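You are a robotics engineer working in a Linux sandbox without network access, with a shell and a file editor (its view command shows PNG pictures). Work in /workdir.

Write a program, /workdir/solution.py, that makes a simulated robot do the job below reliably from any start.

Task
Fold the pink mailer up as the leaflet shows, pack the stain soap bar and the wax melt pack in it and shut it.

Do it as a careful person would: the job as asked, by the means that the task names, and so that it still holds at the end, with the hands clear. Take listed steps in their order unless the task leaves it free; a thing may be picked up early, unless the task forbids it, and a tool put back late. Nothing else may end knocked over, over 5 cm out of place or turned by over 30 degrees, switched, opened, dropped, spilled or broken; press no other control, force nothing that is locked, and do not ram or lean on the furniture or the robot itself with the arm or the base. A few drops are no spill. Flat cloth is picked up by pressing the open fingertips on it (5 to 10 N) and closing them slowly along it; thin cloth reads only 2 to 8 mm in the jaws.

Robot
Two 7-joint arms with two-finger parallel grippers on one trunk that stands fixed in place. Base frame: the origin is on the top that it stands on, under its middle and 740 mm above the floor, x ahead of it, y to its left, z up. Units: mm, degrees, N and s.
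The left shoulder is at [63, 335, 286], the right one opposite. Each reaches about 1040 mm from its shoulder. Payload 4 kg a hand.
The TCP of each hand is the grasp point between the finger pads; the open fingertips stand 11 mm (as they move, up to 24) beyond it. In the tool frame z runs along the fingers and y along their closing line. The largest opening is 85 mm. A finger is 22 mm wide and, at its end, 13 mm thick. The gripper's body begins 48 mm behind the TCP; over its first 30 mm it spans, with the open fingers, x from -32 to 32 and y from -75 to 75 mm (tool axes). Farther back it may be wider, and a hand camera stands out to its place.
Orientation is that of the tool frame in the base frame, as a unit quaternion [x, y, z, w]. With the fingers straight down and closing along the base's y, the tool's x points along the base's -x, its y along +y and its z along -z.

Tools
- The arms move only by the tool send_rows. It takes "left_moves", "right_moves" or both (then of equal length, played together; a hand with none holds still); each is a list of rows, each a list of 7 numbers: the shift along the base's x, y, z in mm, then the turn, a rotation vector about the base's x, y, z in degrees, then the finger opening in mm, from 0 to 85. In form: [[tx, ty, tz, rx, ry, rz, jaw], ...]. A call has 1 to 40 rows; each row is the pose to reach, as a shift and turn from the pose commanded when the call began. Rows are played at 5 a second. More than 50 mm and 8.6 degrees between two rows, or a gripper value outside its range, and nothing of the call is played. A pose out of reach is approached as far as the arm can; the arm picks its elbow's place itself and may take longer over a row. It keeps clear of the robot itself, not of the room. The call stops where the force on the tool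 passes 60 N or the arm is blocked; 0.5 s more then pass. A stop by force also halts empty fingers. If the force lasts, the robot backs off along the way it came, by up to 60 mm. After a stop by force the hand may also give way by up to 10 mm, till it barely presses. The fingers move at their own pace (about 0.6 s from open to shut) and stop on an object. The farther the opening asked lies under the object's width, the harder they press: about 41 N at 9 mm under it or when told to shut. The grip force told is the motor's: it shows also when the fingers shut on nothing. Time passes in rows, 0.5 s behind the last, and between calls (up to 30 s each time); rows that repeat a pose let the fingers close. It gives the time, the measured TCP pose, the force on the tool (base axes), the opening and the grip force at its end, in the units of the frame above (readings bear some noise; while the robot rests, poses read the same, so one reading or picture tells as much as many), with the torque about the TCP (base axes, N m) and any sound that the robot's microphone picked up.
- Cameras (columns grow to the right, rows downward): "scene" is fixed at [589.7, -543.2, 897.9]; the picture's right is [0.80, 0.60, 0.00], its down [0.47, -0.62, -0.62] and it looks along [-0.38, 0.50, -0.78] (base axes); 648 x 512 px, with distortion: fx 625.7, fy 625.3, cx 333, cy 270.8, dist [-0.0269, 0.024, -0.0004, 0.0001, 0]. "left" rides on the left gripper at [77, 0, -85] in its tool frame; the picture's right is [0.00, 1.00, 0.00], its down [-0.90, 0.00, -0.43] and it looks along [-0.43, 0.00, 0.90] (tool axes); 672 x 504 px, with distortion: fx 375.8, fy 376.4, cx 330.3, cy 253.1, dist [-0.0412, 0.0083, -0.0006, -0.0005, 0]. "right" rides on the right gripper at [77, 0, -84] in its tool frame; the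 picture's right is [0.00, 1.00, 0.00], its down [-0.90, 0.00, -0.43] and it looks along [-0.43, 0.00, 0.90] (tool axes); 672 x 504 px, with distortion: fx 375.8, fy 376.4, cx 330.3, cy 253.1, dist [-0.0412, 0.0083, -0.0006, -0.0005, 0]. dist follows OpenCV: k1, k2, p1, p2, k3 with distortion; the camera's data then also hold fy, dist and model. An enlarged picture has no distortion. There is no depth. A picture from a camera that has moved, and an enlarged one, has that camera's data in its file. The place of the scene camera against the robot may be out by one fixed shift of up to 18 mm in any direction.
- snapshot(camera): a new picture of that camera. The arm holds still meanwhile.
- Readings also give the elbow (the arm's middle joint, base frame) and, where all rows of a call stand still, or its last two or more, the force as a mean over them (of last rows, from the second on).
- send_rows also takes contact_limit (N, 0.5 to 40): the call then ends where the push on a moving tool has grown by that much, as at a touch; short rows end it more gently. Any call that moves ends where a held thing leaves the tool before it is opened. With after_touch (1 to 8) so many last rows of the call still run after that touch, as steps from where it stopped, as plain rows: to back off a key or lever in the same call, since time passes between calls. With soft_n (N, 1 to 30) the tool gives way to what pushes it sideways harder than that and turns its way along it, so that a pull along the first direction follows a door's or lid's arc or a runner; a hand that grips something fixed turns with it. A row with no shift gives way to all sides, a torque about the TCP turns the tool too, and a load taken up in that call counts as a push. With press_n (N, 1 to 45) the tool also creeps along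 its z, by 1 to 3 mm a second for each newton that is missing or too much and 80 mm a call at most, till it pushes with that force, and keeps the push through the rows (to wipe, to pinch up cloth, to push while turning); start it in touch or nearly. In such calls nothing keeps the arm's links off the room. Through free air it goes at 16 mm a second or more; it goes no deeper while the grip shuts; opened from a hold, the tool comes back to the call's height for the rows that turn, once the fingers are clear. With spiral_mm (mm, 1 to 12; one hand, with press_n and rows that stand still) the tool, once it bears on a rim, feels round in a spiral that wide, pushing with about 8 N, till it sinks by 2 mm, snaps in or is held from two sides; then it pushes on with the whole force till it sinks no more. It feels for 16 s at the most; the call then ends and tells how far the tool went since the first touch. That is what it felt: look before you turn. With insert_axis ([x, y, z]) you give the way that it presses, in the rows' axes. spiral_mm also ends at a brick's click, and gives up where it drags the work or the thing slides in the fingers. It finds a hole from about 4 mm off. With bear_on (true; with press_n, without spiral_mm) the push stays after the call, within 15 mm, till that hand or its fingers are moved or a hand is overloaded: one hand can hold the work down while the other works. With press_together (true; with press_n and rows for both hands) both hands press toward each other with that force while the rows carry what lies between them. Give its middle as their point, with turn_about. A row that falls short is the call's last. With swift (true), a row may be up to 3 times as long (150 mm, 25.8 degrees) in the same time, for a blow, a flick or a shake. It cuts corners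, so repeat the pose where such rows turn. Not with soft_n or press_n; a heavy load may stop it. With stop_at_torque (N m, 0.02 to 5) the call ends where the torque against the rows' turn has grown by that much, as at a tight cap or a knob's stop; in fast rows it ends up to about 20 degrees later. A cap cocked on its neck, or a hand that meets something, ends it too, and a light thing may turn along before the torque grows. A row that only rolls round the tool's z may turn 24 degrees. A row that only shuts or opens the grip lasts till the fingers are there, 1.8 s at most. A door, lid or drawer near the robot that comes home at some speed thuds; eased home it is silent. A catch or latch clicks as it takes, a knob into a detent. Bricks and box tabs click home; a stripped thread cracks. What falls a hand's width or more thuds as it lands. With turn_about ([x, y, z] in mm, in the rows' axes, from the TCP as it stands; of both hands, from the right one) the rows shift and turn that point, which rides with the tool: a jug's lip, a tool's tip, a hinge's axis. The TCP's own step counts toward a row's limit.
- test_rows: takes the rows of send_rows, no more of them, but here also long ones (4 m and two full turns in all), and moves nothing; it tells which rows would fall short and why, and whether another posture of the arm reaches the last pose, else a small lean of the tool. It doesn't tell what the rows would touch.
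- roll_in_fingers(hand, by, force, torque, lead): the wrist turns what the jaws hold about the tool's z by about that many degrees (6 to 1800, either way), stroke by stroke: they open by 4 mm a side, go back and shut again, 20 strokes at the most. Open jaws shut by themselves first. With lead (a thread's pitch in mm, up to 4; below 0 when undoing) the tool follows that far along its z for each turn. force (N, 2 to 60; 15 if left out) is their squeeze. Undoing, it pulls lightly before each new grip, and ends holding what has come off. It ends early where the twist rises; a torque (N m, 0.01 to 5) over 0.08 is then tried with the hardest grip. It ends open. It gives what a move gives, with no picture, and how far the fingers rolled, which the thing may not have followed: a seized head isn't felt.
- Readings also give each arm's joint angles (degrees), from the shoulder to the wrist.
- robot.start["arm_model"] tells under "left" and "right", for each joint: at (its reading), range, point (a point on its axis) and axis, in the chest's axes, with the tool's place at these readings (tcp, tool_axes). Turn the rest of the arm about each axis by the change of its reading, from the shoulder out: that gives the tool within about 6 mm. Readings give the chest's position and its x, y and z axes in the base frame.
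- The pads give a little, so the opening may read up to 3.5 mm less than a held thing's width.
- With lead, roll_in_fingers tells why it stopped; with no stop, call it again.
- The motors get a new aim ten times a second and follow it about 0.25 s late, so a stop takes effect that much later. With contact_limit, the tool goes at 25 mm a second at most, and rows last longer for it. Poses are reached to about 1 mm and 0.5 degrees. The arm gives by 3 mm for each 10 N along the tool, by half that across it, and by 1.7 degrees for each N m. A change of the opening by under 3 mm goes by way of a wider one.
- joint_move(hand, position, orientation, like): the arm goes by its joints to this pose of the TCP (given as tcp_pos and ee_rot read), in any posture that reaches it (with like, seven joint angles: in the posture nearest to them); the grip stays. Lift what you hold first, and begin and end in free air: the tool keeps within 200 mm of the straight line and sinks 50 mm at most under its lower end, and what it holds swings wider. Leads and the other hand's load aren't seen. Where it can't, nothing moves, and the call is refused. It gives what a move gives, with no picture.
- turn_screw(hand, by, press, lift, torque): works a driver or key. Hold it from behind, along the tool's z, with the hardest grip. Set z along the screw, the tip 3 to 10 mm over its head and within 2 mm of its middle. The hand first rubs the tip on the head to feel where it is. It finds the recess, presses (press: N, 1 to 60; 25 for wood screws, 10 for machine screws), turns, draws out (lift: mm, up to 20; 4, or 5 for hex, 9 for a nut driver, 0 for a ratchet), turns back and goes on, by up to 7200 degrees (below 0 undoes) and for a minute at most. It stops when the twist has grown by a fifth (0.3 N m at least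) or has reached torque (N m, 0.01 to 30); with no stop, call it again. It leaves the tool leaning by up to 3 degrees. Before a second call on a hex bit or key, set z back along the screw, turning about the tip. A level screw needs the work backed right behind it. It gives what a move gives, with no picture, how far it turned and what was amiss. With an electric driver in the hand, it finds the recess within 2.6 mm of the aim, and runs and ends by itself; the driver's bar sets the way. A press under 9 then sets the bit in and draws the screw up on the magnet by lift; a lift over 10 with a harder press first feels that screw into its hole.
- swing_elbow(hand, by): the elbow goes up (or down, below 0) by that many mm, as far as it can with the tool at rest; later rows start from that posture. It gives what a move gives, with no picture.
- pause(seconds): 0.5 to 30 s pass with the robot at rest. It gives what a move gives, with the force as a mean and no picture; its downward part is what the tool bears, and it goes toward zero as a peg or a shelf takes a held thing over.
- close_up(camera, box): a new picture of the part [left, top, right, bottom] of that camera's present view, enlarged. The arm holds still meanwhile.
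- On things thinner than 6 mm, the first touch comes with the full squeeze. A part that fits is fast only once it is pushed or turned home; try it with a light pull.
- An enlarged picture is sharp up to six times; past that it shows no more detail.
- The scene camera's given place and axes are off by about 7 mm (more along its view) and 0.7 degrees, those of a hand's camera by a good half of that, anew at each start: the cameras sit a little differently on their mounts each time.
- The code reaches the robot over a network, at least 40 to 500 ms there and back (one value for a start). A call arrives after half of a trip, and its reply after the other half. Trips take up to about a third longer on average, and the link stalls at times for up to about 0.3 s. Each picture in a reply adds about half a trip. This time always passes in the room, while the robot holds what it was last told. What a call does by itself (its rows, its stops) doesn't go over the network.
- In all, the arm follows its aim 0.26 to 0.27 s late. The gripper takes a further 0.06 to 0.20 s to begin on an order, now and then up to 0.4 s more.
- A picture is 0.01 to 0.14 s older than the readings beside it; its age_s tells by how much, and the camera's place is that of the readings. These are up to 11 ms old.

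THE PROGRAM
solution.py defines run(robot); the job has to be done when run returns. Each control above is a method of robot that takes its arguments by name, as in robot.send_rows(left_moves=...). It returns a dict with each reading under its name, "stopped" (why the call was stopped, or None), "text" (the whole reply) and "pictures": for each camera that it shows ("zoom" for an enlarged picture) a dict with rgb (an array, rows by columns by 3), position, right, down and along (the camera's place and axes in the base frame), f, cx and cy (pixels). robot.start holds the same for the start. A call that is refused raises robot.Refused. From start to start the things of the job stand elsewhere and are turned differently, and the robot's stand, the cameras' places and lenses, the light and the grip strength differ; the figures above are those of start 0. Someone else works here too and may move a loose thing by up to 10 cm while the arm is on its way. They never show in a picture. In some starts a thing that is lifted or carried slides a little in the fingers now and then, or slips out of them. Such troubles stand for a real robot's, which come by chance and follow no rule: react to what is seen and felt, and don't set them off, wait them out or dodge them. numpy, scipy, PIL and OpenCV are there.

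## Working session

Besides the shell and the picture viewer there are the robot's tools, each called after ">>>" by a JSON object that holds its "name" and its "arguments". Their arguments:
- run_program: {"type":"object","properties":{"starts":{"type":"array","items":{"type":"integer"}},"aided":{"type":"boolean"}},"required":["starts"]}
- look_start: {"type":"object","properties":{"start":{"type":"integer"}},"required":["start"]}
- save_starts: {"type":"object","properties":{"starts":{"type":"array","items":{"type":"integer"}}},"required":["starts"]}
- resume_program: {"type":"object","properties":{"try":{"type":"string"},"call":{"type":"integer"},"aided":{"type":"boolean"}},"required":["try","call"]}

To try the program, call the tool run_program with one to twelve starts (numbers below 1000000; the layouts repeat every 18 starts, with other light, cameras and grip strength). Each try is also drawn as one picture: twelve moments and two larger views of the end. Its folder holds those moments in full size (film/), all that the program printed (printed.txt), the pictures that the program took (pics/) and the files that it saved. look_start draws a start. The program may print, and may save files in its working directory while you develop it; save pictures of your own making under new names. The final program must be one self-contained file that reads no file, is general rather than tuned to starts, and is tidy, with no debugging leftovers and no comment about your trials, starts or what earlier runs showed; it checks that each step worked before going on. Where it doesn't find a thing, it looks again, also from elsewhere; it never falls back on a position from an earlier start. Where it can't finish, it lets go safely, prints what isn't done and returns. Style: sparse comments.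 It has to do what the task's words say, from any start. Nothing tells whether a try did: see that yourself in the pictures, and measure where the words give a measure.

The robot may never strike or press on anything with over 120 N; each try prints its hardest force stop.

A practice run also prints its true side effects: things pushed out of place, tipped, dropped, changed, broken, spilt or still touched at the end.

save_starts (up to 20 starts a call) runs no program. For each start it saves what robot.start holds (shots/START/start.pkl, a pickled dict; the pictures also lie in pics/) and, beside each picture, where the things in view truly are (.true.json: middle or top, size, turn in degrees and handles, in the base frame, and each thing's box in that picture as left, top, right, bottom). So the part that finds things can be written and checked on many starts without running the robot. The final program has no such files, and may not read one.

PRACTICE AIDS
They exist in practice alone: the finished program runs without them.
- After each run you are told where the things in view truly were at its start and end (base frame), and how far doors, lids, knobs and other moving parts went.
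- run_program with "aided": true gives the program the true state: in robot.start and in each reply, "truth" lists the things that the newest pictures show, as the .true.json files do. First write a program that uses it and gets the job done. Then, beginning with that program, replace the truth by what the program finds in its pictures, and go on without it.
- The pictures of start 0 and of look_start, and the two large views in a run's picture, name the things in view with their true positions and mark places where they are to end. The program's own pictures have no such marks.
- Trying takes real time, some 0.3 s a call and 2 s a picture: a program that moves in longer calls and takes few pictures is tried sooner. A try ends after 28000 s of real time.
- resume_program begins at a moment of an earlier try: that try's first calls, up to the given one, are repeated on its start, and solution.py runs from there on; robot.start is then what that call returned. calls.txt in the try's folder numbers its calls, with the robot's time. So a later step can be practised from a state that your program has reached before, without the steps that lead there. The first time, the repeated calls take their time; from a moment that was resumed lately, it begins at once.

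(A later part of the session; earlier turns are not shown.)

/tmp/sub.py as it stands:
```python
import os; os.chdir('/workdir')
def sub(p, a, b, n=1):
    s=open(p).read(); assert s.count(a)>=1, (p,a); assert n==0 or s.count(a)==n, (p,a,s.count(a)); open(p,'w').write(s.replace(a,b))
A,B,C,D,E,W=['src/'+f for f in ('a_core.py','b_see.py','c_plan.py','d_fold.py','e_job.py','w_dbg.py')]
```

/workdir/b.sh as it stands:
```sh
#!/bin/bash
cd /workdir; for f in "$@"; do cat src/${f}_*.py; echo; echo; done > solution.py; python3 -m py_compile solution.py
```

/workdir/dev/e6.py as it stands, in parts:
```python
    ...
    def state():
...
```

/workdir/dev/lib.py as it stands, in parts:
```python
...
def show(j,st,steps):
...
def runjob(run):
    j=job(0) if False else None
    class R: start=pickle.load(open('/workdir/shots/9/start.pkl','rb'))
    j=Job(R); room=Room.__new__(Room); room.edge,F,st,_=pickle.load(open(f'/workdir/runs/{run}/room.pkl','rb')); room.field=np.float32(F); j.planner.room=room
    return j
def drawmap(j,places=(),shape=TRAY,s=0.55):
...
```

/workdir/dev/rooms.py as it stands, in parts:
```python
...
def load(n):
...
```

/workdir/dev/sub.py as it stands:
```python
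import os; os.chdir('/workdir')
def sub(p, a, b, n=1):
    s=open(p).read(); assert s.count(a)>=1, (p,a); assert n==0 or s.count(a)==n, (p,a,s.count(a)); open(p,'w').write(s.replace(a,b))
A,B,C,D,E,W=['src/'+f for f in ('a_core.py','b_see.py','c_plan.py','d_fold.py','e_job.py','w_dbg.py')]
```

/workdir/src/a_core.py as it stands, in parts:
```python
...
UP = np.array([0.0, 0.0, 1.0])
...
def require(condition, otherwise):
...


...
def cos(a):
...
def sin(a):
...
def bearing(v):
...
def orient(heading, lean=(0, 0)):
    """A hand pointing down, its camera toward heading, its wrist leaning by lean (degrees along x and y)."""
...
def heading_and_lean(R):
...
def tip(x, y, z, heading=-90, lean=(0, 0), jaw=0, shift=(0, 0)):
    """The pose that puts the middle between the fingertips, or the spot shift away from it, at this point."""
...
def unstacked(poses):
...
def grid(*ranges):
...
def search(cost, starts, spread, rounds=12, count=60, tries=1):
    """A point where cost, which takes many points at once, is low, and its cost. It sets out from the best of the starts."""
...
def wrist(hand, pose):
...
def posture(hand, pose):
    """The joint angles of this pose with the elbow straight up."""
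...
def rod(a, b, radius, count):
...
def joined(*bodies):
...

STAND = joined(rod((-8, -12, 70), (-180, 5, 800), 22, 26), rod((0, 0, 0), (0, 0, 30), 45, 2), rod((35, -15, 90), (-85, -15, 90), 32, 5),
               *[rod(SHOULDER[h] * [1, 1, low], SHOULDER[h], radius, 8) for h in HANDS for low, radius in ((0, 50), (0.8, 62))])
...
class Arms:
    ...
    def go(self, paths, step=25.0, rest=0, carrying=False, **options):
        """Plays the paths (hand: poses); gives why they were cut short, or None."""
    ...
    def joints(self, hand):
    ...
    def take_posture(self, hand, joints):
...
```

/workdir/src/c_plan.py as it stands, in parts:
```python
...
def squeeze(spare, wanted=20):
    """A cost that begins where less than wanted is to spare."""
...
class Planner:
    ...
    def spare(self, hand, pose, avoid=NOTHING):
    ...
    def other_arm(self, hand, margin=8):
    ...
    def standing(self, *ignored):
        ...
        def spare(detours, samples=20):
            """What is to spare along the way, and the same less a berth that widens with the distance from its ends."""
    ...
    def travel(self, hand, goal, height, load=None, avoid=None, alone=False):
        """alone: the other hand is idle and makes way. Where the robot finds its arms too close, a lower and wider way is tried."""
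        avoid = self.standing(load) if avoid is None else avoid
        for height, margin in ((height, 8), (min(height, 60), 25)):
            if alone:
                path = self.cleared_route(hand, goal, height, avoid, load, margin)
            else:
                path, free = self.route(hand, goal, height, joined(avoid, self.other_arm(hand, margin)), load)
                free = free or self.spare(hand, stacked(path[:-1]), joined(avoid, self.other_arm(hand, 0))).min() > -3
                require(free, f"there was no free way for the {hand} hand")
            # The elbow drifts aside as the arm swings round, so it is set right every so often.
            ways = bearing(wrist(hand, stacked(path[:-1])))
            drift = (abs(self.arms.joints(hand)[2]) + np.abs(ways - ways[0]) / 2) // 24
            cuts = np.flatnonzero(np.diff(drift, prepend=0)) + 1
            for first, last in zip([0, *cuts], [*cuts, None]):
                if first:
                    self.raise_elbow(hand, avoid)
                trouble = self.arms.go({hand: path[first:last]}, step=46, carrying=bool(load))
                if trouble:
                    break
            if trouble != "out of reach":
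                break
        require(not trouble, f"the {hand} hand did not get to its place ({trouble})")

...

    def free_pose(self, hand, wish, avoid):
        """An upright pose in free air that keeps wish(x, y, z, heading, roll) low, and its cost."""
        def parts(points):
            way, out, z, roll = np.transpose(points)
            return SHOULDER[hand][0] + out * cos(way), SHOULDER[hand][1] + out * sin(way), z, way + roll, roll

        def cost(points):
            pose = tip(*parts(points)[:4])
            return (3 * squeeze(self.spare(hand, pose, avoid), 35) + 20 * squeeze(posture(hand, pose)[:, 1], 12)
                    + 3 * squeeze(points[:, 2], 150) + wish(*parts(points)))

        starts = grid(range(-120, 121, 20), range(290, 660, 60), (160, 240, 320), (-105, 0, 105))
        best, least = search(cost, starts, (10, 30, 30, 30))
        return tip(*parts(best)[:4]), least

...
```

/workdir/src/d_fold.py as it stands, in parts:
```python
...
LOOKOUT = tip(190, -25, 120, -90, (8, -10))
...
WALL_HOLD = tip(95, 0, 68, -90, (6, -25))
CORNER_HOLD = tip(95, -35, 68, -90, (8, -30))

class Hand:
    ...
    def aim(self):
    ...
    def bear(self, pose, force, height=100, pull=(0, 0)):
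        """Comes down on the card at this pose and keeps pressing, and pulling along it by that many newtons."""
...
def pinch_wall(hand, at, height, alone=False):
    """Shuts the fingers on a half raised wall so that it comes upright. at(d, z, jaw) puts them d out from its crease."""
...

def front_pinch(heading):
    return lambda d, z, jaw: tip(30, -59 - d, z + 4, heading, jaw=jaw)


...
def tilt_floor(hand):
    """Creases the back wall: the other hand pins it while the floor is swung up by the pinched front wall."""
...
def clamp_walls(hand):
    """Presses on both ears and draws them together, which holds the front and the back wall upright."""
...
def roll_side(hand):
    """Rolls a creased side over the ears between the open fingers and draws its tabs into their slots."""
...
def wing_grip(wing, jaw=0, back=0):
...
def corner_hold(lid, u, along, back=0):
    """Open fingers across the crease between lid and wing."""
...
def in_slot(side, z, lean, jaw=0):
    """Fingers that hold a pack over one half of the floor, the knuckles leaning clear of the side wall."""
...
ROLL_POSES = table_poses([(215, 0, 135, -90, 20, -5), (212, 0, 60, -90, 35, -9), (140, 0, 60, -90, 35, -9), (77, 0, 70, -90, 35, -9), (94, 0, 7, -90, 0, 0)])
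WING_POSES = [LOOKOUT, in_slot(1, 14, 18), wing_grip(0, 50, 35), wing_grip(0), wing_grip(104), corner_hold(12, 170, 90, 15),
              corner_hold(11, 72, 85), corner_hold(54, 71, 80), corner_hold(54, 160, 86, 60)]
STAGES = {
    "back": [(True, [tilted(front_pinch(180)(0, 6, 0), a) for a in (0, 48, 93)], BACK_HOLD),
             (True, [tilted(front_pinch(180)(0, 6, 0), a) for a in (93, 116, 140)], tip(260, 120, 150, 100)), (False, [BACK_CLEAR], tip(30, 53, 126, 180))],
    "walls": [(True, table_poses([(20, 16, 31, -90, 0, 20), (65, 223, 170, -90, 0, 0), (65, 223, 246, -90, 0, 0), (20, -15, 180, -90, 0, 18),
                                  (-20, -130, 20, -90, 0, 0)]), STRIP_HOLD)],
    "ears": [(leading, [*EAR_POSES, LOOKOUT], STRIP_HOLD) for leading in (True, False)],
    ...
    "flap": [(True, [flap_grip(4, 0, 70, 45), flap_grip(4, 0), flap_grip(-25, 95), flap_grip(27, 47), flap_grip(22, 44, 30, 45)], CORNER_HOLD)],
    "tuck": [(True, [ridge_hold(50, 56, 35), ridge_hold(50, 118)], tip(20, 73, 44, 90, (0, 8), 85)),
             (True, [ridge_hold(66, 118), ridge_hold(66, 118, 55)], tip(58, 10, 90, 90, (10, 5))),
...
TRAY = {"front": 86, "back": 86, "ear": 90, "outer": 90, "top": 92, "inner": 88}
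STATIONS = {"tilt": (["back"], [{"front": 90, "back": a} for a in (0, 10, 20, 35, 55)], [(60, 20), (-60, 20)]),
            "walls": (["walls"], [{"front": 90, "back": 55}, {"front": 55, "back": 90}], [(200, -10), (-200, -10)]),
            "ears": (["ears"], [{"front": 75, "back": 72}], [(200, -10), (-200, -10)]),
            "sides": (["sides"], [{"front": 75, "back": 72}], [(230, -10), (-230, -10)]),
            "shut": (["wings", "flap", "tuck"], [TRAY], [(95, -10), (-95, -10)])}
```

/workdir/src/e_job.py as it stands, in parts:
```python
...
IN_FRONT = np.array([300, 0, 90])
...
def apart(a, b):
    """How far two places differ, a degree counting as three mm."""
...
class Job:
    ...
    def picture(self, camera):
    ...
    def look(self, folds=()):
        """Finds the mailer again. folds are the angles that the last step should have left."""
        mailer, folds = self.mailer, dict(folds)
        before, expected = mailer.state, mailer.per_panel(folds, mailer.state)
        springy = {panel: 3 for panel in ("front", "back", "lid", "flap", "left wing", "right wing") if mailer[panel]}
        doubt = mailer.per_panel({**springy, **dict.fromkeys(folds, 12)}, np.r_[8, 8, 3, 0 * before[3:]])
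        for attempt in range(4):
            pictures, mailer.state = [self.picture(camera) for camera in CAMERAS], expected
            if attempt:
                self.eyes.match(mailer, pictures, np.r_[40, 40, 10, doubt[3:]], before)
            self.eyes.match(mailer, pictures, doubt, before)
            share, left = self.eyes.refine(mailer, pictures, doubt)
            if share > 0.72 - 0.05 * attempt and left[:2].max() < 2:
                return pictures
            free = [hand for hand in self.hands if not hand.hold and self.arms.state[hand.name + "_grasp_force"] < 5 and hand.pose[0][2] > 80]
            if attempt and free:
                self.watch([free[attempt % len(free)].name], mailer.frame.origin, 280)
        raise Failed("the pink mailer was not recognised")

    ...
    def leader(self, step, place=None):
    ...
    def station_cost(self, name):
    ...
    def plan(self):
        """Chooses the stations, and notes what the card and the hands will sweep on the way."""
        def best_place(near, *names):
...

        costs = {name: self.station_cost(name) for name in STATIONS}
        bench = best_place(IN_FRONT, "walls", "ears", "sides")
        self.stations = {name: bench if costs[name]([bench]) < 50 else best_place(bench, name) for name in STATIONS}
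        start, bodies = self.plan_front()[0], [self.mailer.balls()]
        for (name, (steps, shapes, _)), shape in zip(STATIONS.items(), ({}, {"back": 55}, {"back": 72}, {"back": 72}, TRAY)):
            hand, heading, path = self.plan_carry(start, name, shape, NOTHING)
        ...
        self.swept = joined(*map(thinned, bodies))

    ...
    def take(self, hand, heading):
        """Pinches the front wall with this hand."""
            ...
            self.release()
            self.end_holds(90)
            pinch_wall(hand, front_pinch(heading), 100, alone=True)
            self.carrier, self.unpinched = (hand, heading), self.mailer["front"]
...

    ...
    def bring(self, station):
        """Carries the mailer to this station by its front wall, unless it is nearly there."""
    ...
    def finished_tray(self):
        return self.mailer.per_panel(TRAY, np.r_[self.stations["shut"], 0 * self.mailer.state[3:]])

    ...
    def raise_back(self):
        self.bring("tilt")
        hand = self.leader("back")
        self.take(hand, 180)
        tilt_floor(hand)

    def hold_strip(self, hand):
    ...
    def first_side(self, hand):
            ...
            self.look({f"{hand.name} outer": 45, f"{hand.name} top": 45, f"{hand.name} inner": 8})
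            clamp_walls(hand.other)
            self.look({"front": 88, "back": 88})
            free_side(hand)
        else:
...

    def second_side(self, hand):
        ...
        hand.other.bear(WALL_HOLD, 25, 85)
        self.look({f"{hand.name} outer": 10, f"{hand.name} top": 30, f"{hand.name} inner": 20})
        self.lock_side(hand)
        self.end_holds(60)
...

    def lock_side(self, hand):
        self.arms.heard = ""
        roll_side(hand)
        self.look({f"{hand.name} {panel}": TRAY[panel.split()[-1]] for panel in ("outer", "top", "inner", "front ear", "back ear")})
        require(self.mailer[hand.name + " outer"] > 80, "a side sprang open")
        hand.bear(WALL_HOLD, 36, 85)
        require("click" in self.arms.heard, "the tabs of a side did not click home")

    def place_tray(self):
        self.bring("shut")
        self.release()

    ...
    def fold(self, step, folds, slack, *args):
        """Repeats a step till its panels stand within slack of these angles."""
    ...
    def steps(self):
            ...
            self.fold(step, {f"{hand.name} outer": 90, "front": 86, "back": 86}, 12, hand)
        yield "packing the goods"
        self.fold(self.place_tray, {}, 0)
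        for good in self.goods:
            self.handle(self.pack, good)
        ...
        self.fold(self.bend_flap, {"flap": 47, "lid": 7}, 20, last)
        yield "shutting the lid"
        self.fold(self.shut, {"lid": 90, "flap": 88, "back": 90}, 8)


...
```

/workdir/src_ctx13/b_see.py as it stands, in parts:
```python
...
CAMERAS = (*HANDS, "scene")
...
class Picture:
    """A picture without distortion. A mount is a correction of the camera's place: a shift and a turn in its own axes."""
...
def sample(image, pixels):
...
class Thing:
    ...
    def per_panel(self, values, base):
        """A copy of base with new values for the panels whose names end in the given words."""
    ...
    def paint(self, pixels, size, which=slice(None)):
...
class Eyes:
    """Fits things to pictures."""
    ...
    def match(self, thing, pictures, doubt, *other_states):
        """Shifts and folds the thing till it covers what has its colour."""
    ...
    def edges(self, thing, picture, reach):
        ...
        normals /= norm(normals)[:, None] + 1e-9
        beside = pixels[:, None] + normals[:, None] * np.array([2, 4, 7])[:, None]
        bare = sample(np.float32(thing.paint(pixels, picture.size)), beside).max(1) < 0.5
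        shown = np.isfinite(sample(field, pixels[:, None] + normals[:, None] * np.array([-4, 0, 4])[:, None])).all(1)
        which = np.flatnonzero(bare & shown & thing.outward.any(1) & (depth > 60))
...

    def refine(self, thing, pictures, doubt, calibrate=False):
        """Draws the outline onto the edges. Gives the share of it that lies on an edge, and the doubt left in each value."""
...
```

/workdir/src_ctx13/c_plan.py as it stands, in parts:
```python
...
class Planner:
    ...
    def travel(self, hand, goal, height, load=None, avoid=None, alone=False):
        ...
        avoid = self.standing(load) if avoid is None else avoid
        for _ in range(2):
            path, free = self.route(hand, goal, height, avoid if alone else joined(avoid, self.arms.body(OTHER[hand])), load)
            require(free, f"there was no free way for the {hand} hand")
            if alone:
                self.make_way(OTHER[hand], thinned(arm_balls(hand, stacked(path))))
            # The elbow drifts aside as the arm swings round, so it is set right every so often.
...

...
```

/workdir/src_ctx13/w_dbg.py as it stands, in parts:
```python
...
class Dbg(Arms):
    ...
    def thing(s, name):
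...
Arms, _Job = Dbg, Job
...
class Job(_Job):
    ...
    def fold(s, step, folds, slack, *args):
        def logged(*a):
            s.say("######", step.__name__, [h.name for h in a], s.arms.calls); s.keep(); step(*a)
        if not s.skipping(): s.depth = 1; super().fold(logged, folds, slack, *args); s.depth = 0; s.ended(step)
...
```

```bash
cd /workdir; cat > /tmp/e.py <<'E'
exec(open('/workdir/dev/sub.py').read())
sub(B,'''        beside = pixels[:, None] + normals[:, None] * np.array([2, 4, 7])[:, None]
        bare = sample(np.float32(thing.paint(pixels, picture.size)), beside).max(1) < 0.5
''','''        covered = sample(np.float32(thing.paint(pixels, picture.size)), pixels[:, None] + normals[:, None] * np.array([-5, 2, 4, 7])[:, None])
        bare = (covered[:, 0] > 0.5) & (covered[:, 1:].max(1) < 0.5)
''')
sub(E,'''        for attempt in range(4):
            pictures, mailer.state = [self.picture(camera) for camera in CAMERAS], expected
            if attempt:
                self.eyes.match(mailer, pictures, np.r_[40, 40, 10, doubt[3:]], before)
            self.eyes.match(mailer, pictures, doubt, before)
            share, left = self.eyes.refine(mailer, pictures, doubt)
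            if share > 0.72 - 0.05 * attempt and left[:2].max() < 2:
''','''        folded, moved = np.r_[1.5, 1.5, 0.5, np.maximum(1.5 * doubt, 7 * (before != 0))[3:]], np.r_[40, 40, 10, doubt[3:]]
        for attempt in range(4):
            pictures, fits = [self.picture(camera) for camera in CAMERAS], []
            for spreads in ([doubt], [folded], [moved, doubt]):
                mailer.state = expected
                for spread in spreads:
                    self.eyes.match(mailer, pictures, spread, before)
                fits.append((*self.eyes.refine(mailer, pictures, np.maximum(doubt, spread)), mailer.state))
                if fits[-1][0] > 0.85:
                    break
            share, left, mailer.state = max(fits, key=lambda fit: fit[0])
            if share > 0.74 - 0.04 * attempt and left[:2].max() < 2:
''')
E
python3 /tmp/e.py; ./b.sh a b c d e w; sed -n '/^class Picture/,/^def stereo/p' src/b_see.py | head -60; cat dev/rebuild.py; ls runs/08[56]*/bad* | tr '\n' ' '; sed -n '/## first_side/,$p' runs/086_start34/log.txt | grep "==" | head -12
```

```text
class Picture:
    """A picture without distortion. A mount is a correction of the camera's place: a shift and a turn in its own axes."""

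    def __init__(self, camera, shot, robot_body):
        self.camera, self.position = camera, np.array(shot["position"], float)
        self.axes = np.array([shot["right"], shot["down"], shot["along"]], float)
        self.lens = np.array([[shot["f"], 0, shot["cx"]], [0, shot.get("fy", shot["f"]), shot["cy"]], [0, 0, 1]])
        self.rgb = cv2.undistort(np.ascontiguousarray(shot["rgb"]), self.lens, np.array(shot.get("dist", np.zeros(5)), float))
        self.size, self.fields, self.robot_body = self.rgb.shape[1::-1], {}, robot_body
        column, row = np.meshgrid(*[np.arange(1.5, n, 4) for n in self.size])
        rays = vec(column, row, 1) @ np.linalg.inv(self.lens).T @ self.axes
        centres, radii = robot_body[0] - self.position, robot_body[1] + 15 * (robot_body[0][:, 2] > 300) * (camera == "scene")
        outside = norm(centres) > radii + 20
        hit = rays @ centres[outside].T > norm(rays)[..., None] * np.sqrt(norm(centres[outside]) ** 2 - radii[outside] ** 2)
        self.robot = cv2.resize(np.uint8(hit.any(-1)), self.size) > 0

    def project(self, points, mount):
        """The pixels of these points and their depths."""
        seen = ((points - self.position) @ self.axes.T - mount[..., None, :3]) @ inverse(turn(mount[..., 3:]))
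        depth = np.maximum(seen[..., 2], 10)
        return seen[..., :2] / depth[..., None] * self.lens.diagonal()[:2] + self.lens[:2, 2], depth

    def field(self, colour):
        """Above zero where the picture has this colour, below where it has not, and NaN where that is hidden."""
        if colour not in self.fields:
            rgb = cv2.GaussianBlur(np.float32(self.rgb), (0, 0), 0.9)
            brightness, excess = rgb.sum(-1) + 30, {}
            for name, (weights, least) in COLOURS.items():
                tint = rgb @ np.float32(weights)
                background = 0 if name == "pink" else np.percentile((tint / brightness)[::8, ::8], 75)
                excess[name] = tint - max(least, background + 0.045) * brightness
            tint = rgb @ np.float32(COLOURS[colour][0])
            field, hidden = np.minimum(excess[colour], tint - 0.45 * cv2.dilate(tint, np.ones((5, 5)))), self.robot
            if colour == "pink":
                goods = cv2.morphologyEx(np.uint8((excess["green"] > 8) | (excess["purple"] > 0)), cv2.MORPH_OPEN, np.ones((3, 3)))
                hidden = hidden | (cv2.dilate(goods, np.ones((9, 9))) > 0)
            else:
                field = np.where(ndimage.binary_fill_holes(field > 0), np.abs(field), field)
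                hidden = hidden & (field <= 0)
            self.fields[colour] = np.float32(np.where(hidden, np.nan, field))
        return self.fields[colour]


def stereo(a, b):
"""Rebuilds a Job offline from a run's room.pkl and state_NNN.pkl."""
import sys, os, pickle, glob
_src=open('/workdir/solution.py').read(); os.makedirs('/tmp/re',exist_ok=True); os.chdir('/tmp/re'); exec(_src)
def rebuild(run, call):
    D=glob.glob(f'/workdir/runs/{run}')[0]
    class R: start=pickle.load(open('/workdir/shots/9/start.pkl','rb'))
    j=Job(R); room=Room.__new__(Room); room.edge,f,_,_=pickle.load(open(D+'/room.pkl','rb')); room.field=np.float32(f); j.planner.room=room
    d=pickle.load(open(f'{D}/state_{call:03d}.pkl','rb')); j.stations,j.swept=d['stations'],d['swept']
    for t,s in zip(j.planner.things,d['states']): t.state=s
    j.arms.state=dict(j.arms.state)
    for h in HANDS: put(j,h,d['aim'][h])
    return j
def put(j,h,pose):
    j.arms.aim[h]=pose; j.arms.state.update({h+'_tcp_pos':pose[0],h+'_ee_rot':Rotation.from_matrix(pose[1]).as_quat(),h+'_grip_width':pose[2],h+'_joint angles':posture(h,pose),h+'_elbow':upright_elbow(h,pose)})
runs/085_start1/bad_252.pkl runs/085_start1/bad_255.pkl runs/085_start1/bad_258.pkl runs/085_start1/bad_261.pkl runs/085_start1/bad_313.pkl runs/085_start1/bad_316.pkl runs/085_start1/bad_320.pkl runs/085_start1/bad_323.pkl runs/085_start1/bad_331.pkl runs/085_start1/bad_334.pkl runs/085_start1/bad_340.pkl runs/085_start1/bad_344.pkl runs/085_start10/bad_185.pkl runs/085_start10/bad_188.pkl runs/085_start10/bad_199.pkl runs/085_start10/bad_213.pkl runs/085_start10/bad_216.pkl runs/085_start10/bad_219.pkl runs/085_start10/bad_222.pkl runs/085_start10/bad_229.pkl runs/085_start10/bad_232.pkl runs/085_start10/bad_235.pkl runs/085_start10/bad_238.pkl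 runs/085_start3/bad_210.pkl runs/085_start3/bad_213.pkl runs/085_start3/bad_224.pkl runs/085_start3/bad_227.pkl runs/085_start3/bad_230.pkl runs/085_start3/bad_240.pkl runs/085_start3/bad_243.pkl runs/085_start3/bad_246.pkl runs/085_start3/bad_249.pkl runs/085_start3/bad_257.pkl runs/085_start3/bad_260.pkl runs/085_start3/bad_263.pkl runs/085_start3/bad_266.pkl runs/085_start3/bad_273.pkl runs/085_start3/bad_276.pkl runs/085_start3/bad_279.pkl runs/085_start3/bad_282.pkl runs/085_start3/bad_290.pkl runs/085_start3/bad_293.pkl runs/085_start3/bad_296.pkl runs/085_start3/bad_299.pkl runs/085_start3/bad_306.pkl runs/085_start3/bad_309.pkl runs/085_start3/bad_312.pkl runs/085_start3/bad_315.pkl runs/085_start5/bad_234.pkl runs/085_start5/bad_237.pkl runs/085_start5/bad_247.pkl runs/085_start5/bad_250.pkl runs/085_start5/bad_253.pkl runs/085_start5/bad_256.pkl runs/085_start5/bad_262.pkl runs/085_start5/bad_265.pkl runs/085_start5/bad_268.pkl runs/085_start5/bad_273.pkl runs/085_start5/bad_276.pkl runs/085_start5/bad_285.pkl runs/085_start5/bad_288.pkl runs/085_start5/bad_292.pkl runs/085_start5/bad_295.pkl runs/085_start5/bad_304.pkl runs/085_start5/bad_307.pkl runs/085_start5/bad_317.pkl runs/085_start5/bad_320.pkl runs/085_start5/bad_323.pkl runs/085_start5/bad_326.pkl runs/085_start5/bad_331.pkl runs/085_start5/bad_334.pkl runs/085_start5/bad_337.pkl runs/085_start5/bad_340.pkl runs/085_start5/bad_354.pkl runs/085_start5/bad_367.pkl runs/085_start5/bad_377.pkl runs/085_start5/bad_380.pkl runs/085_start5/bad_383.pkl runs/085_start5/bad_386.pkl runs/085_start6/bad_395.pkl runs/085_start9/bad_412.pkl runs/085_start9/bad_424.pkl runs/086_start18/bad_424.pkl runs/086_start23/bad_426.pkl runs/086_start28/bad_257.pkl runs/086_start28/bad_260.pkl runs/086_start31/bad_351.pkl runs/086_start34/bad_340.pkl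 runs/086_start43/bad_080.pkl runs/086_start43/bad_230.pkl runs/086_start43/bad_233.pkl runs/086_start43/bad_239.pkl runs/086_start43/bad_242.pkl runs/086_start43/bad_255.pkl runs/086_start43/bad_258.pkl runs/086_start43/bad_351.pkl runs/086_start43/bad_354.pkl runs/086_start43/bad_363.pkl runs/086_start43/bad_366.pkl runs/086_start43/bad_371.pkl runs/086_start43/bad_374.pkl runs/086_start43/bad_383.pkl runs/086_start43/bad_386.pkl runs/086_start43/bad_408.pkl runs/086_start43/bad_411.pkl runs/086_start43/bad_431.pkl runs/086_start43/bad_434.pkl runs/086_start48/bad_451.pkl runs/086_start48/bad_463.pkl runs/086_start48/bad_466.pkl runs/086_start48/bad_469.pkl runs/086_start48/bad_472.pkl runs/086_start48/bad_491.pkl runs/086_start48/bad_494.pkl runs/086_start48/bad_497.pkl runs/086_start48/bad_500.pkl runs/086_start48/bad_510.pkl runs/086_start48/bad_513.pkl runs/086_start48/bad_516.pkl runs/086_start48/bad_519.pkl   == #240 pink [305,3,89] q0.99 s0.5 err[1.2,-0.5] -0.1 tilt0 
  == #262 pink [304,-15,89] q0.94 s0.6 err[-3.4,-0.3] 0.3 tilt2 ro=37/39 rt=42/40 ri=11/9
  == #268 pink [304,-15,90] q0.91 s0.7 err[-3.7,0.4] 0.3 tilt3 F=85 B=83
  == #281 pink [302,-14,90] q0.96 s0.5 err[2.5,0.4] -0.1 tilt0 rfe=90/90 rbe=92/90 ro=90/90 rt=92/80 ri=88/99
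  == #294 pink [303,-17,90] q0.96 s0.4 err[-0.6,0.3] -0.1 tilt0 F=92/86 B=88/88 ro=90/90
  == #309 pink [303,-17,90] q0.97 s0.5 err[-0.1,-0.3] -0.3 tilt0 lfe=90/91 lbe=91/90
  == #340 pink [302,-39,90] q0.69 s0.6 err[-22.2,0.2] 0.8 tilt0 lo=63 lt=30/25 li=21/24
  == #343 pink [302,-18,90] q0.97 s0.5 err[-0.3,0.1] 0.4 tilt0 lo=42 lt=16/25 li=37/24
  == #354 pink [302,-17,89] q0.94 s0.5 err[-0.2,0.4] 0.0 tilt0 lfe=87/90 lbe=86/90 lo=88/90 lt=93/77 li=88/102
  == #368 pink [302,-17,89] q0.97 s0.4 err[0.3,0.3] 0.1 tilt0 F=90 B=85 lo=90/90
  == #371 pink [302,-17,89] q0.97 s0.4 err[0.3,0.3] 0.1 tilt0 
  == #373 green [181,335,346] q0.98 s0.5 err[0.1,-0.3] 0.5 tilt0 
```

```bash
cd /workdir; cat > dev/relook.py <<'E'
exec(open('/workdir/dev/lib.py').read())
def relook(f,place,before={},folds={}):
    st,doubt,mounts,Ps=pickle.load(open('/workdir/runs/'+f,'rb'))
    j=runjob(f.split('/')[0]); j.eyes.mounts=mounts; pics={}
    for d in Ps:
        P=Picture.__new__(Picture); vars(P).update(d); P.fields={}; pics[P.camera]=P
    j.picture=lambda c:pics[c]; j.watch=lambda *a:None; j.mailer.state=j.mailer.per_panel(before,np.r_[place,st[3:]])
    refine=Eyes.refine; out=[]
    def r(thing,p,d):
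        q,l=refine(j.eyes,thing,p,d); out.append(f"{q:.2f}{thing.state[:3].round(1).tolist()}"); return q,l
    j.eyes.refine=r; t=time.time()
    try: j.look(folds)
    except Failed as e: out.append('FAILED')
    print(f,out[:4],{k:round(j.mailer[k]) for k in folds},f'{time.time()-t:.0f}s')
E
cat > /tmp/t.py <<'E'
exec(open('/workdir/dev/relook.py').read())
z={"right outer":0,"right top":0,"right inner":0}
for fo in ({"right outer":10,"right top":30,"right inner":20},{"right outer":42,"right top":27,"right inner":22}):
    relook('086_start34/bad_340.pkl',(303,-17,90),z,fo); relook('086_start31/bad_351.pkl',(297,-19,90),z,fo)
relook('086_start43/bad_383.pkl',(305,-246,103)); relook('086_start43/bad_351.pkl',(305,-246,103)); relook('086_start43/bad_230.pkl',(317,-233,94))
relook('086_start43/bad_408.pkl',(301,-246,101),{"left outer":0,"left top":0,"left inner":0},{"left outer":45,"left top":45,"left inner":8})
relook('086_start28/bad_257.pkl',(300,-10,90))
E
python3 /tmp/t.py; grep "== #257\|== #260\|== #263" runs/086_start28/log.txt; grep "== #230" runs/086_start43/log.txt
```

```text
086_start34/bad_340.pkl ['0.75[301.5, -27.6, 90.0]', '0.96[302.1, -17.7, 89.6]'] {'right outer': 42, 'right top': 50, 'right inner': -3} 1s
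086_start31/bad_351.pkl ['0.75[297.5, -40.9, 89.6]', '0.97[297.9, -15.9, 89.5]'] {'right outer': 40, 'right top': 35, 'right inner': 19} 1s
086_start34/bad_340.pkl ['0.98[302.1, -17.6, 89.6]'] {'right outer': 43, 'right top': 27, 'right inner': 23} 1s
086_start31/bad_351.pkl ['0.97[297.6, -16.5, 89.5]'] {'right outer': 40, 'right top': 29, 'right inner': 40} 1s
086_start43/bad_383.pkl ['0.98[306.0, -245.9, 103.1]'] {} 0s
086_start43/bad_351.pkl ['0.97[304.5, -245.6, 102.4]'] {} 0s
086_start43/bad_230.pkl ['0.98[317.9, -233.7, 94.6]'] {} 1s
086_start43/bad_408.pkl ['0.91[305.5, -262.2, 101.7]'] {'left outer': 36, 'left top': 40, 'left inner': 14} 1s
086_start28/bad_257.pkl ['0.70[299.1, -14.3, 90.6]', '0.72[299.1, -17.5, 90.6]', '0.68[299.1, -14.2, 90.6]', '0.70[299.1, -14.3, 90.6]'] {} 7s
  == #257 pink [299,-14,91] q0.71 s0.5 err[-2.9,1.0] 0.3 tilt2 F=85 B=82
  == #260 pink [299,-14,91] q0.75 s0.5 err[-3.0,0.9] 0.3 tilt2 F=86 B=82
  == #230 pink [318,-234,95] q0.71 s0.7 err[0.4,1.1] 0.6 tilt0 F=39/44
```

```bash
cd /workdir; cat > /tmp/e.py <<'E'
exec(open('/workdir/dev/sub.py').read())
sub(A,"rod((0, 0, 0), (0, 0, 30), 45, 2)","rod((0, 0, 10), (0, 0, 40), 55, 2)")
sub(D,"[TRAY], [(95, -10), (-95, -10)])}","[TRAY], [(95, -35), (-95, -35)])}")
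sub(D,'''CORNER_HOLD = tip(''','''SEAT_HOLD = tip(91, 0, 68, -90, (6, -25))
CORNER_HOLD = tip(''')
sub(E,"hand.bear(WALL_HOLD, 36, 85)","hand.bear(SEAT_HOLD, 36, 85)")
sub(D,'''def front_pinch(heading):
    return lambda d, z, jaw: tip(30, -59 - d, z + 4, heading, jaw=jaw)''','''def front_pinch(heading, above=4):
    return lambda d, z, jaw: tip(30, -59 - d, z + above, heading, jaw=jaw)''')
sub(E,"pinch_wall(hand, front_pinch(heading), 100, alone=True)","pinch_wall(hand, front_pinch(heading, 22 if self.packed else 4), 100, alone=True)")
sub(E,'''        self.bring("tilt")
        hand = self.leader("back")
        self.take(hand, 180)
        tilt_floor(hand)
''','''        for _ in range(2):
            self.bring("tilt")
            self.take(self.leader("back"), 180)
        tilt_floor(self.carrier[0])
''')
sub(E,'''            clamp_walls(hand.other)
        self.lock_side(hand)
''','''            clamp_walls(hand.other)
        self.lock_side(hand)
''')
sub(E,'''        self.look({f"{hand.name} outer": 10, f"{hand.name} top": 30, f"{hand.name} inner": 20})
''','')
sub(E,'''        self.arms.heard = ""
        roll_side(hand)
''','''        self.look({f"{hand.name} outer": 45, f"{hand.name} top": 28, f"{hand.name} inner": 22})
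        self.arms.heard = ""
        roll_side(hand)
''')
sub(C,'''        avoid = self.standing(load) if avoid is None else avoid
        for height, margin''','''        avoid = self.standing(load) if avoid is None else avoid
        self.right_wrist(hand, avoid)
        for height, margin''')
sub(C,'''    def free_pose(self''','''    def right_wrist(self, hand, avoid):
        """A wrist that has come to bend backward is turned round, with the hand in line with the forearm."""
        (p, R, jaw), q = self.arms.aim[hand], self.arms.joints(hand)
        if q[5] < 0 and abs(q[4]) > 90:
            above, way = p + max(150 - p[2], 0) * UP, bearing(wrist(hand, (p, R)))
            poses = np.tile(above, (14, 1)), orient(heading_and_lean(R)[0], np.outer((-cos(way), -sin(way)), range(0, 70, 5))), jaw
            costs = posture(hand, poses)[:, 5] ** 2 + 5 * squeeze(self.spare(hand, poses, joined(avoid, self.other_arm(hand))), 12)
            pose = unstacked(poses)[costs.argmin()]
            require(not self.arms.go({hand: [(above, R, jaw), pose]}), f"the {hand} wrist could not be turned round")
            self.arms.take_posture(hand, posture(hand, pose))

    def free_pose(self''')
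E
python3 /tmp/e.py; sed -i 's/right_wrist(/unflip(/' src/c_plan.py; ./b.sh a b c d e w; cat dev/st2.py | head -20; cat > /tmp/t.py <<'E'
import sys
exec(open('/workdir/dev/lib.py').read())
for run in sys.argv[1:]:
    j=runjob(run); st=pickle.load(open(f'/workdir/runs/{run}/room.pkl','rb'))[2]
    for t,s in zip((j.mailer,*j.goods),st): t.state=s
    _Job.plan(j); print(run,{k: (v.round().astype(int).tolist(), round(float(j.station_cost(k)([v])[0]))) for k, v in j.stations.items()})
    if j.station_cost('shut')([j.stations['shut']])[0]>100: show(j,j.stations['shut'],['wings','flap','tuck'])
E
export OMP_NUM_THREADS=1; (python3 /tmp/t.py 086_start48 086_start37 084_start17 > /tmp/a.txt &  python3 /tmp/t.py 086_start43 085_start6 086_start18 > /tmp/b.txt; wait); cat /tmp/a.txt /tmp/b.txt
```

```text
exec(open('/workdir/dev/lib.py').read())
if __name__=='__main__':
  for run in sys.argv[2:]:
    j=runjob(run) if '_' in run else job(int(run)); places, near = grid(range(230, 480, 35), range(-400, 401, 40), range(20, 170, 18)), IN_FRONT
    for name in sys.argv[1].split(','):
        c=j.station_cost(name); st,co=search(lambda x:c(x)+0.7*apart(x,near),np.r_[places,[near]],(20,25,8),14,40,5)
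        if name=='fold': near=st
        steps,shapes,rests=STATIONS[name]
        print(run,name,st.round(),round(float(c([st])[0])),'crowd',j.planner.crowding([st],j.card(*shapes),rests).round()); show(j,st,steps)
086_start48 {'tilt': ([302, 179, 113], 41), 'walls': ([299, 0, 92], 0), 'ears': ([299, 0, 92], 0), 'sides': ([299, 0, 92], 0), 'shut': ([274, 0, 90], 104)}
   wings [75. 75.]
   flap [1. 6.]
   tuck [0. 0.]
086_start37 {'tilt': ([301, 185, 114], 26), 'walls': ([305, 204, 79], 0), 'ears': ([285, 221, 74], 1), 'sides': ([297, 210, 80], 0), 'shut': ([285, 91, 91], 29)}
084_start17 {'tilt': ([312, 173, 110], 10), 'walls': ([302, 213, 78], 0), 'ears': ([283, 227, 72], 1), 'sides': ([293, 217, 78], 50), 'shut': ([283, 90, 91], 29)}
086_start43 {'tilt': ([318, -220, 56], 1), 'walls': ([317, -233, 94], 0), 'ears': ([306, -259, 94], 0), 'sides': ([305, -246, 103], 0), 'shut': ([273, -210, 102], 537)}
   wings [312. 312.]
      l [71,-7,107]h-104l[46,-44] room 6 lee 102 gap 151 d422 q7 40
      r [160,23,159]h-104l[46,-44] room 10 lee 49 gap 255 d509 q7 54
   flap [ 167. 3755.]
      l [47,46,260]h1l[15,-4] room 68 lee 7 gap 107 d533 q7 -168
      l [45,50,208]h1l[15,-4] room 69 lee 9 gap 114 d510 q7 -168
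   tuck [1.26339e+05 5.80000e+01]
085_start6 {'tilt': ([488, -433, 100], 69), 'walls': ([332, -318, 151], 1), 'ears': ([297, -371, 122], 1), 'sides': ([329, -306, 145], 0), 'shut': ([292, -269, 89], 2364)}
   wings [1860. 1860.]
      l [71,-7,107]h-104l[46,-44] room -23 lee 94 gap 151 d548 q7 22
      l [160,23,159]h-104l[46,-44] room -23 lee 122 gap 237 d475 q7 28
   flap [14054.   370.]
      r [45,-21,174]h11l[20,-72] room 68 lee 5 gap 145 d563 q7 -92
      r [45,-52,201]h10l[19,-64] room 68 lee 1 gap 153 d580 q7 -92
   tuck [132699.    135.]
086_start18 {'tilt': ([374, 109, 99], 6), 'walls': ([300, 0, 90], 0), 'ears': ([300, 0, 90], 0), 'sides': ([300, 0, 90], 0), 'shut': ([284, 12, 91], 21)}
```

```bash
cd /workdir; sed -i 's/room.field=np.float32(F); j.planner.room=room/room.field=np.minimum(np.float32(F),stand_field()); j.planner.room=room/' dev/lib.py; cat > /tmp/t.py <<'E'
import sys
exec(open('/workdir/dev/lib.py').read())
for run in ('086_start48','086_start37'):
    j=runjob(run); c=j.station_cost('tilt'); pl=grid(range(230, 480, 35), range(-400, 401, 40), range(20, 170, 18))
    st,co=search(lambda x:c(x)+0.7*apart(x,IN_FRONT),pl,(20,25,8),14,40,5); print(run,st.round(),c([st]).round())
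j=runjob('085_start6'); c=j.station_cost('shut')
pl=grid(range(150,640,35),range(-640,641,40),range(-30,220,15)); cs=np.concatenate([c(pl[k:k+200]) for k in range(0,len(pl),200)])
seen=[]
for k in cs.argsort()[:60]:
    if all(apart(pl[k],s)>120 for s in seen):
        seen.append(pl[k]); st,co=search(c,pl[k],(20,25,8),14,40); print(pl[k],st.round(),round(co))
im=drawmap(j,[(292,-269,89)]); cv2.imwrite('/workdir/pics/m.png',im[...,::-1])
E
python3 /tmp/t.py
```

```text
086_start48 [ 304. -203.   60.] [7.]
086_start37 [351. 103.  96.] [58.]
[ 290. -280.   90.] [ 294. -270.   90.] 2406
[ 325. -280.  120.] [ 332. -282.  124.] 3877
[ 290. -200.  105.] [ 265. -214.  105.] 2975
[ 360. -240.   75.] [ 291. -267.   89.] 2372
[ 360. -320.  150.] [ 324. -357.  137.] 6236
[ 290. -400.  135.] [ 324. -359.  136.] 6226
[ 290. -120.   90.] [ 264. -214.  105.] 2982
[ 325. -240.  165.] [ 326. -276.  150.] 10527
```

View /workdir/pics/m.png

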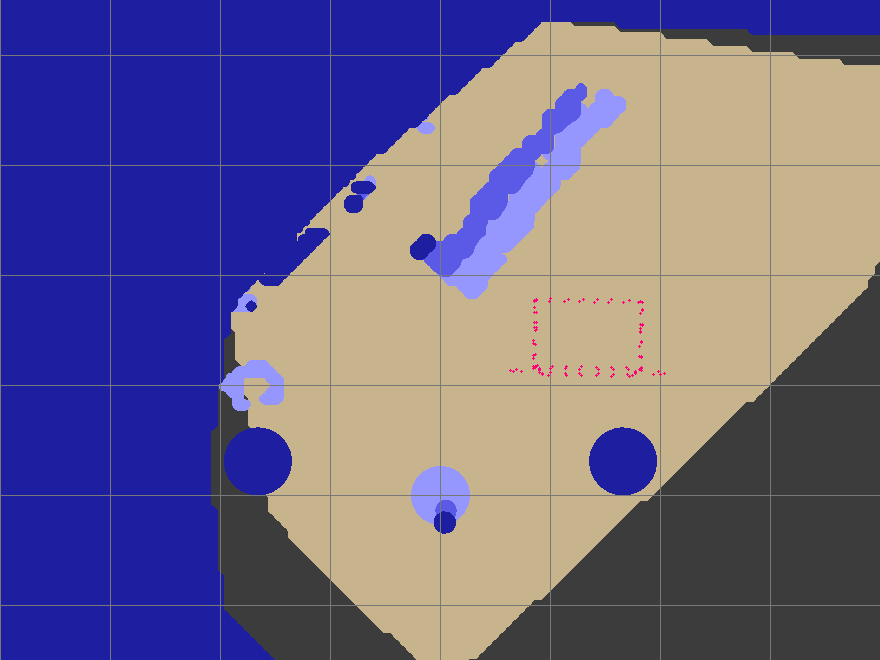

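```bash
cd /workdir; cat > /tmp/t.py <<'E'
import sys
exec(open('/workdir/dev/lib.py').read())
STAGES['wings']=[(l,WING_POSES[:5],CORNER_HOLD) for l in (True,False)]
STAGES['corners']=[(l,WING_POSES[5:],corner_hold(30,71,84)) for l in (True,False)]
STATIONS['bend']=(["wings","flap"],*STATIONS['shut'][1:]); STATIONS['shut']=(["corners","tuck"],*STATIONS['shut'][1:])
for run in sys.argv[1:]:
  j=runjob(run)
  for name in ('bend','shut'):
    c=j.station_cost(name)
    pl=grid(range(190,560,35),range(-560,561,40),range(0,190,18)); cs=np.concatenate([c(pl[k:k+200]) for k in range(0,len(pl),200)])
    seen=[];res=[]
    for k in cs.argsort()[:30]:
        if all(apart(pl[k],s)>120 for s in seen) and len(seen)<4:
            seen.append(pl[k]); res.append(search(c,pl[k],(20,25,8),14,40))
    res.sort(key=lambda r:r[1]); print(run,name,[(s.round().astype(int).tolist(),round(co)) for s,co in res]); show(j,res[0][0],STATIONS[name][0])
E
export OMP_NUM_THREADS=1; (python3 /tmp/t.py 085_start6 > /tmp/a.txt &  python3 /tmp/t.py 086_start43 > /tmp/b.txt; wait); cat /tmp/a.txt /tmp/b.txt
```

```text
085_start6 bend [([190, -200, 126], 0), ([247, -209, 135], 0), ([261, -262, 84], 1), ([229, 25, 83], 82)]
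   wings [0. 0.]
   flap [  0. 191.]
085_start6 shut [([305, -346, 72], 446), ([326, -370, 77], 463), ([298, -203, 120], 1041), ([294, -211, 115], 1082)]
   corners [374. 374.]
      l [71,-7,107]h-104l[46,-44] room 1 lee 13 gap 175 d710 q7 -3
      l [160,23,159]h-104l[46,-44] room 6 lee 41 gap 247 d654 q7 9
   tuck [2.0068e+05 7.1000e+01]
086_start43 bend [([225, -160, 126], 0), ([295, -120, 144], 0), ([250, -247, 93], 0), ([216, -207, 134], 0)]
   wings [0. 0.]
   flap [  0. 536.]
086_start43 shut [([318, -318, 78], 0), ([316, -320, 78], 0), ([320, -301, 80], 0), ([272, -212, 102], 349)]
   corners [0. 0.]
   tuck [119741.      0.]
```

```bash
cd /workdir; cat > /tmp/e.py <<'E'
exec(open('/workdir/dev/sub.py').read())
sub(D,'''WING_POSES = [LOOKOUT, in_slot(1, 14, 18), wing_grip(0, 50, 35), wing_grip(0), wing_grip(104), corner_hold(12, 170, 90, 15),
              corner_hold(11, 72, 85), corner_hold(54, 71, 80), corner_hold(54, 160, 86, 60)]
''','''WING_POSES = [LOOKOUT, in_slot(1, 14, 18), wing_grip(0, 50, 35), wing_grip(0), wing_grip(104)]
CORNER_POSES = [LOOKOUT, corner_hold(12, 170, 90, 15), corner_hold(11, 72, 85), corner_hold(54, 71, 80), corner_hold(54, 160, 86, 60)]
''')
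sub(D,'''    "tuck": [(True''','''    "corners": [(leading, CORNER_POSES, corner_hold(30, 71, 84)) for leading in (True, False)],
    "tuck": [(True''')
sub(D,'''            "shut": (["wings", "flap", "tuck"], [TRAY], [(95, -35), (-95, -35)])}''','''            "bend": (["wings", "flap"], [TRAY], [(95, -35), (-95, -35)]),
            "shut": (["corners", "tuck"], [TRAY], [(95, -35), (-95, -35)])}''')
sub(E,'''        bench = best_place(IN_FRONT, "walls", "ears", "sides")
        self.stations = {name: bench if costs[name]([bench]) < 50 else best_place(bench, name) for name in STATIONS}
''','''        bench = IN_FRONT
        for names in (["walls", "ears", "sides"], ["tilt"], ["bend", "shut"]):
            shared = best_place(bench, *names)
            for name in names:
                self.stations[name] = shared if costs[name]([shared]) < 100 or len(names) == 1 else best_place(shared, name)
            bench = self.stations["sides"]
''')
sub(E,'''({}, {"back": 55}, {"back": 72}, {"back": 72}, TRAY))''','''({}, {"back": 55}, {"back": 72}, {"back": 72}, TRAY, TRAY))''')
sub(E,'''np.r_[self.stations["shut"], 0''','''np.r_[self.stations["bend"], 0''')
sub(E,'''    def place_tray(self):
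        self.bring("shut")''','''    def place_tray(self, station):
        self.bring(station)''')
sub(E,'''        yield "packing the goods"
        self.fold(self.place_tray, {}, 0)''','''        yield "packing the goods"
        self.fold(self.place_tray, {}, 0, "bend")''')
sub(E,'''        self.fold(self.place_tray, {}, 0)
        last''','''        self.fold(self.place_tray, {}, 0, "bend")
        last''')
sub(E,'''        yield "shutting the lid"
''','''        yield "shutting the lid"
        self.fold(self.place_tray, {}, 0, "shut")
''')
sub(W,"[h.name for h in a]","[getattr(h, 'name', h) for h in a]")
E
python3 /tmp/e.py; ./b.sh a b c d e w; cat dev/fake.py | head -60
```

```text
"""Dry run: a robot that follows its rows exactly, with the looks stubbed. usage: fake.py LAYOUT [room.pkl]"""
import sys, os, pickle, json, glob, copy
n = int(sys.argv[1]); os.makedirs(f'/tmp/fake/{n}', exist_ok=True); os.chdir(f'/tmp/fake/{n}')
__name__ = '__main__'
exec(open('/workdir/solution.py').read())
class Fake:
    class Refused(Exception): pass
    def __init__(s, n):
        s.start = pickle.load(open(f'/workdir/shots/{n}/start.pkl', 'rb')); s.T = {}
        for f in glob.glob(f'/workdir/shots/{n}/pics/*.true.json'):
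            d = json.load(open(f)); s.T.update({t['name']: t for t in (d if isinstance(d, list) else d.get('things', d))})
        s.s = dict(s.start); s.n = 0
    def reply(s):
        s.s['stopped'] = None; s.s['text'] = 'heard: click'; return copy.copy(s.s)
    def send_rows(s, **kw):
        s.n += 1; P = {}
        for h in HANDS:
            rows = kw.get(h + '_moves'); p, R, j = J.arms.aim[h]
            if not rows: P[h] = [(p, R, j)] * 40; continue
            assert len(rows) <= 40
            a = np.array([[0] * 7] + rows); assert (np.linalg.norm(np.diff(a[:, :3], axis=0), axis=1) <= 50).all(); assert 0 <= a[:, 6].min() and a[:, 6].max() <= 85
            P[h] = [(p + r[:3], turn(r[3:6]) @ R, r[6]) for r in a[1:]]
            p, R, j = P[h][-1]
            s.s[h + '_tcp_pos'], s.s[h + '_ee_rot'], s.s[h + '_grip_width'] = p, Rotation.from_matrix(R).as_quat(), max(j, 3)
            s.s[h + '_joint angles'] = posture(h, P[h][-1]); s.s[h + '_elbow'] = upright_elbow(h, P[h][-1])
            Q = stacked(P[h]); d = norm(wrist(h, Q)); q7 = posture(h, Q)[:, 6]; c, r = arm_balls(h, Q); cl = J.planner.room.clearance((c[:, :-3], r[:-3])).min()
            if d.min() < 241 or d.max() > 716 or np.abs(q7).max() > 172 or cl < 0: print(f'  {s.n} {h[0]} d {d.min():.0f}..{d.max():.0f} q7 {np.abs(q7).max():.0f} room {cl:.0f}', who())
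        m = min(gap(arm_balls('left', a), arm_balls('right', b)) for a, b in zip(P['left'], P['right']))
        if m < -3: print(' ', s.n, 'gap', round(m), who())
        s.s['clock'] += 0.5 + 0.2 * max(len(kw.get(h + '_moves') or []) for h in HANDS)
        return s.reply()
    def joint_move(s, **k): return s.reply()
    def pause(s, seconds): return s.reply()
def who(): return [f.name for f in traceback.extract_stack() if f.name not in ('go', 'call', 'send_rows', 'who', 'move', 'logged', 'fold', 'steps', 'run', '<module>', 'handle')][-3:]
class Ten(np.ndarray):
    def __matmul__(s, o): return 10.0
Hand.force = property(lambda s: np.array([0, 0, 10.]).view(Ten)); Hand.carries = lambda s: True
def survey(s):
    global J; J = s
    if len(sys.argv) > 2:
        room = Room.__new__(Room); room.edge, f, states, aim = pickle.load(open(sys.argv[2], 'rb')); room.field = np.float32(f)
        for t, st in zip(s.planner.things, states): t.state = st
        for h in HANDS: s.arms.aim[h] = aim[h]; R.s.update({h + '_tcp_pos': aim[h][0], h + '_ee_rot': Rotation.from_matrix(aim[h][1]).as_quat(), h + '_joint angles': posture(h, aim[h]), h + '_elbow': upright_elbow(h, aim[h])}); s.arms.state = R.reply()
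    else:
        for t in s.planner.things: t.state[:3] = *R.T[t.name]['centre'][:2], R.T[t.name]['yaw']
        k = {1: 1, 17: 1, 7: 7, 6: 6, 11: 14, 14: 14}.get(n)
        if k: room = pickle.load(open(f'/tmp/room{k}.pkl', 'rb'))[0]
        else:
            tb = grid(range(-100, 336 if n in (8, 12) else 376, 6), range(-700, 700, 6), [0]); fl = grid(range(200, 1500, 12), range(-1500, 1500, 12), [-740])
            room = Room([(tb, UP), (fl, np.array([400, 0, 740.]))], joined(*map(s.arms.body, HANDS)), joined(*[t.balls() for t in s.planner.things]))
        s.planner.room = room
def look(s, folds=()): s.mailer.state = s.mailer.per_panel(dict(folds), s.mailer.state)
Job.survey, Job.look, Job.picture, Job.find = survey, look, lambda s, c: None, lambda *a, **k: True
_say = Dbg.say
def say(s, *a):
    _say(s, *a)
    if a[0] in ('PLAN cpu', 'LETGO', 'FAILED', 'CRASH'): print(*a)
Dbg.say = say
_park = Job.park
def park(s, g): a = g.state[:3].round(); _park(s, g); print('  park', g.colour, a, g.state[:3].round())
```

```bash
cd /workdir; sed -i 's/room.field = np.float32(f)$/room.field = np.minimum(np.float32(f), stand_field())/' dev/fake.py; cat > dry2.sh <<'E'
#!/bin/bash
# dry2.sh RUN_startN ... : dry runs in the rooms of real runs
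cd /workdir; export OMP_NUM_THREADS=1 OPENBLAS_NUM_THREADS=1
echo "$@" | tr ' ' '\n' | xargs -P2 -I{} sh -c 'r={}; python3 dev/fake.py $(( ${r##*start} % 18 )) /workdir/runs/$r/room.pkl > /tmp/fake_$r.txt 2>&1'
for n in "$@"; do sed -e "s/[]'[]//g" -e 's/travel, travel/travel/' -e 's/\.0,/,/g' /tmp/fake_$n.txt | cut -c1-230 | head -${N:-12}; done
E
chmod +x dry2.sh; ./dry2.sh 085_start6 086_start43 086_start48 086_start37
```

```text
==== layout 6
CRASH ck (most recent call last):
  File "<string>", line 1989, in run
  File "<string>", line 1814, in steps
  File "<string>", line 1969, in plan
AttributeError: NoneType object has no attribute edge
 run, steps, plan
CRASH
==== layout 7
CRASH ck (most recent call last):
  File "<string>", line 1989, in run
  File "<string>", line 1814, in steps
  File "<string>", line 1969, in plan
AttributeError: NoneType object has no attribute edge
 run, steps, plan
CRASH
==== layout 12
CRASH ck (most recent call last):
  File "<string>", line 1989, in run
  File "<string>", line 1814, in steps
  File "<string>", line 1969, in plan
AttributeError: NoneType object has no attribute edge
 run, steps, plan
CRASH
==== layout 1
CRASH ck (most recent call last):
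  File "<string>", line 1989, in run
  File "<string>", line 1814, in steps
  File "<string>", line 1969, in plan
AttributeError: NoneType object has no attribute edge
 run, steps, plan
CRASH
```

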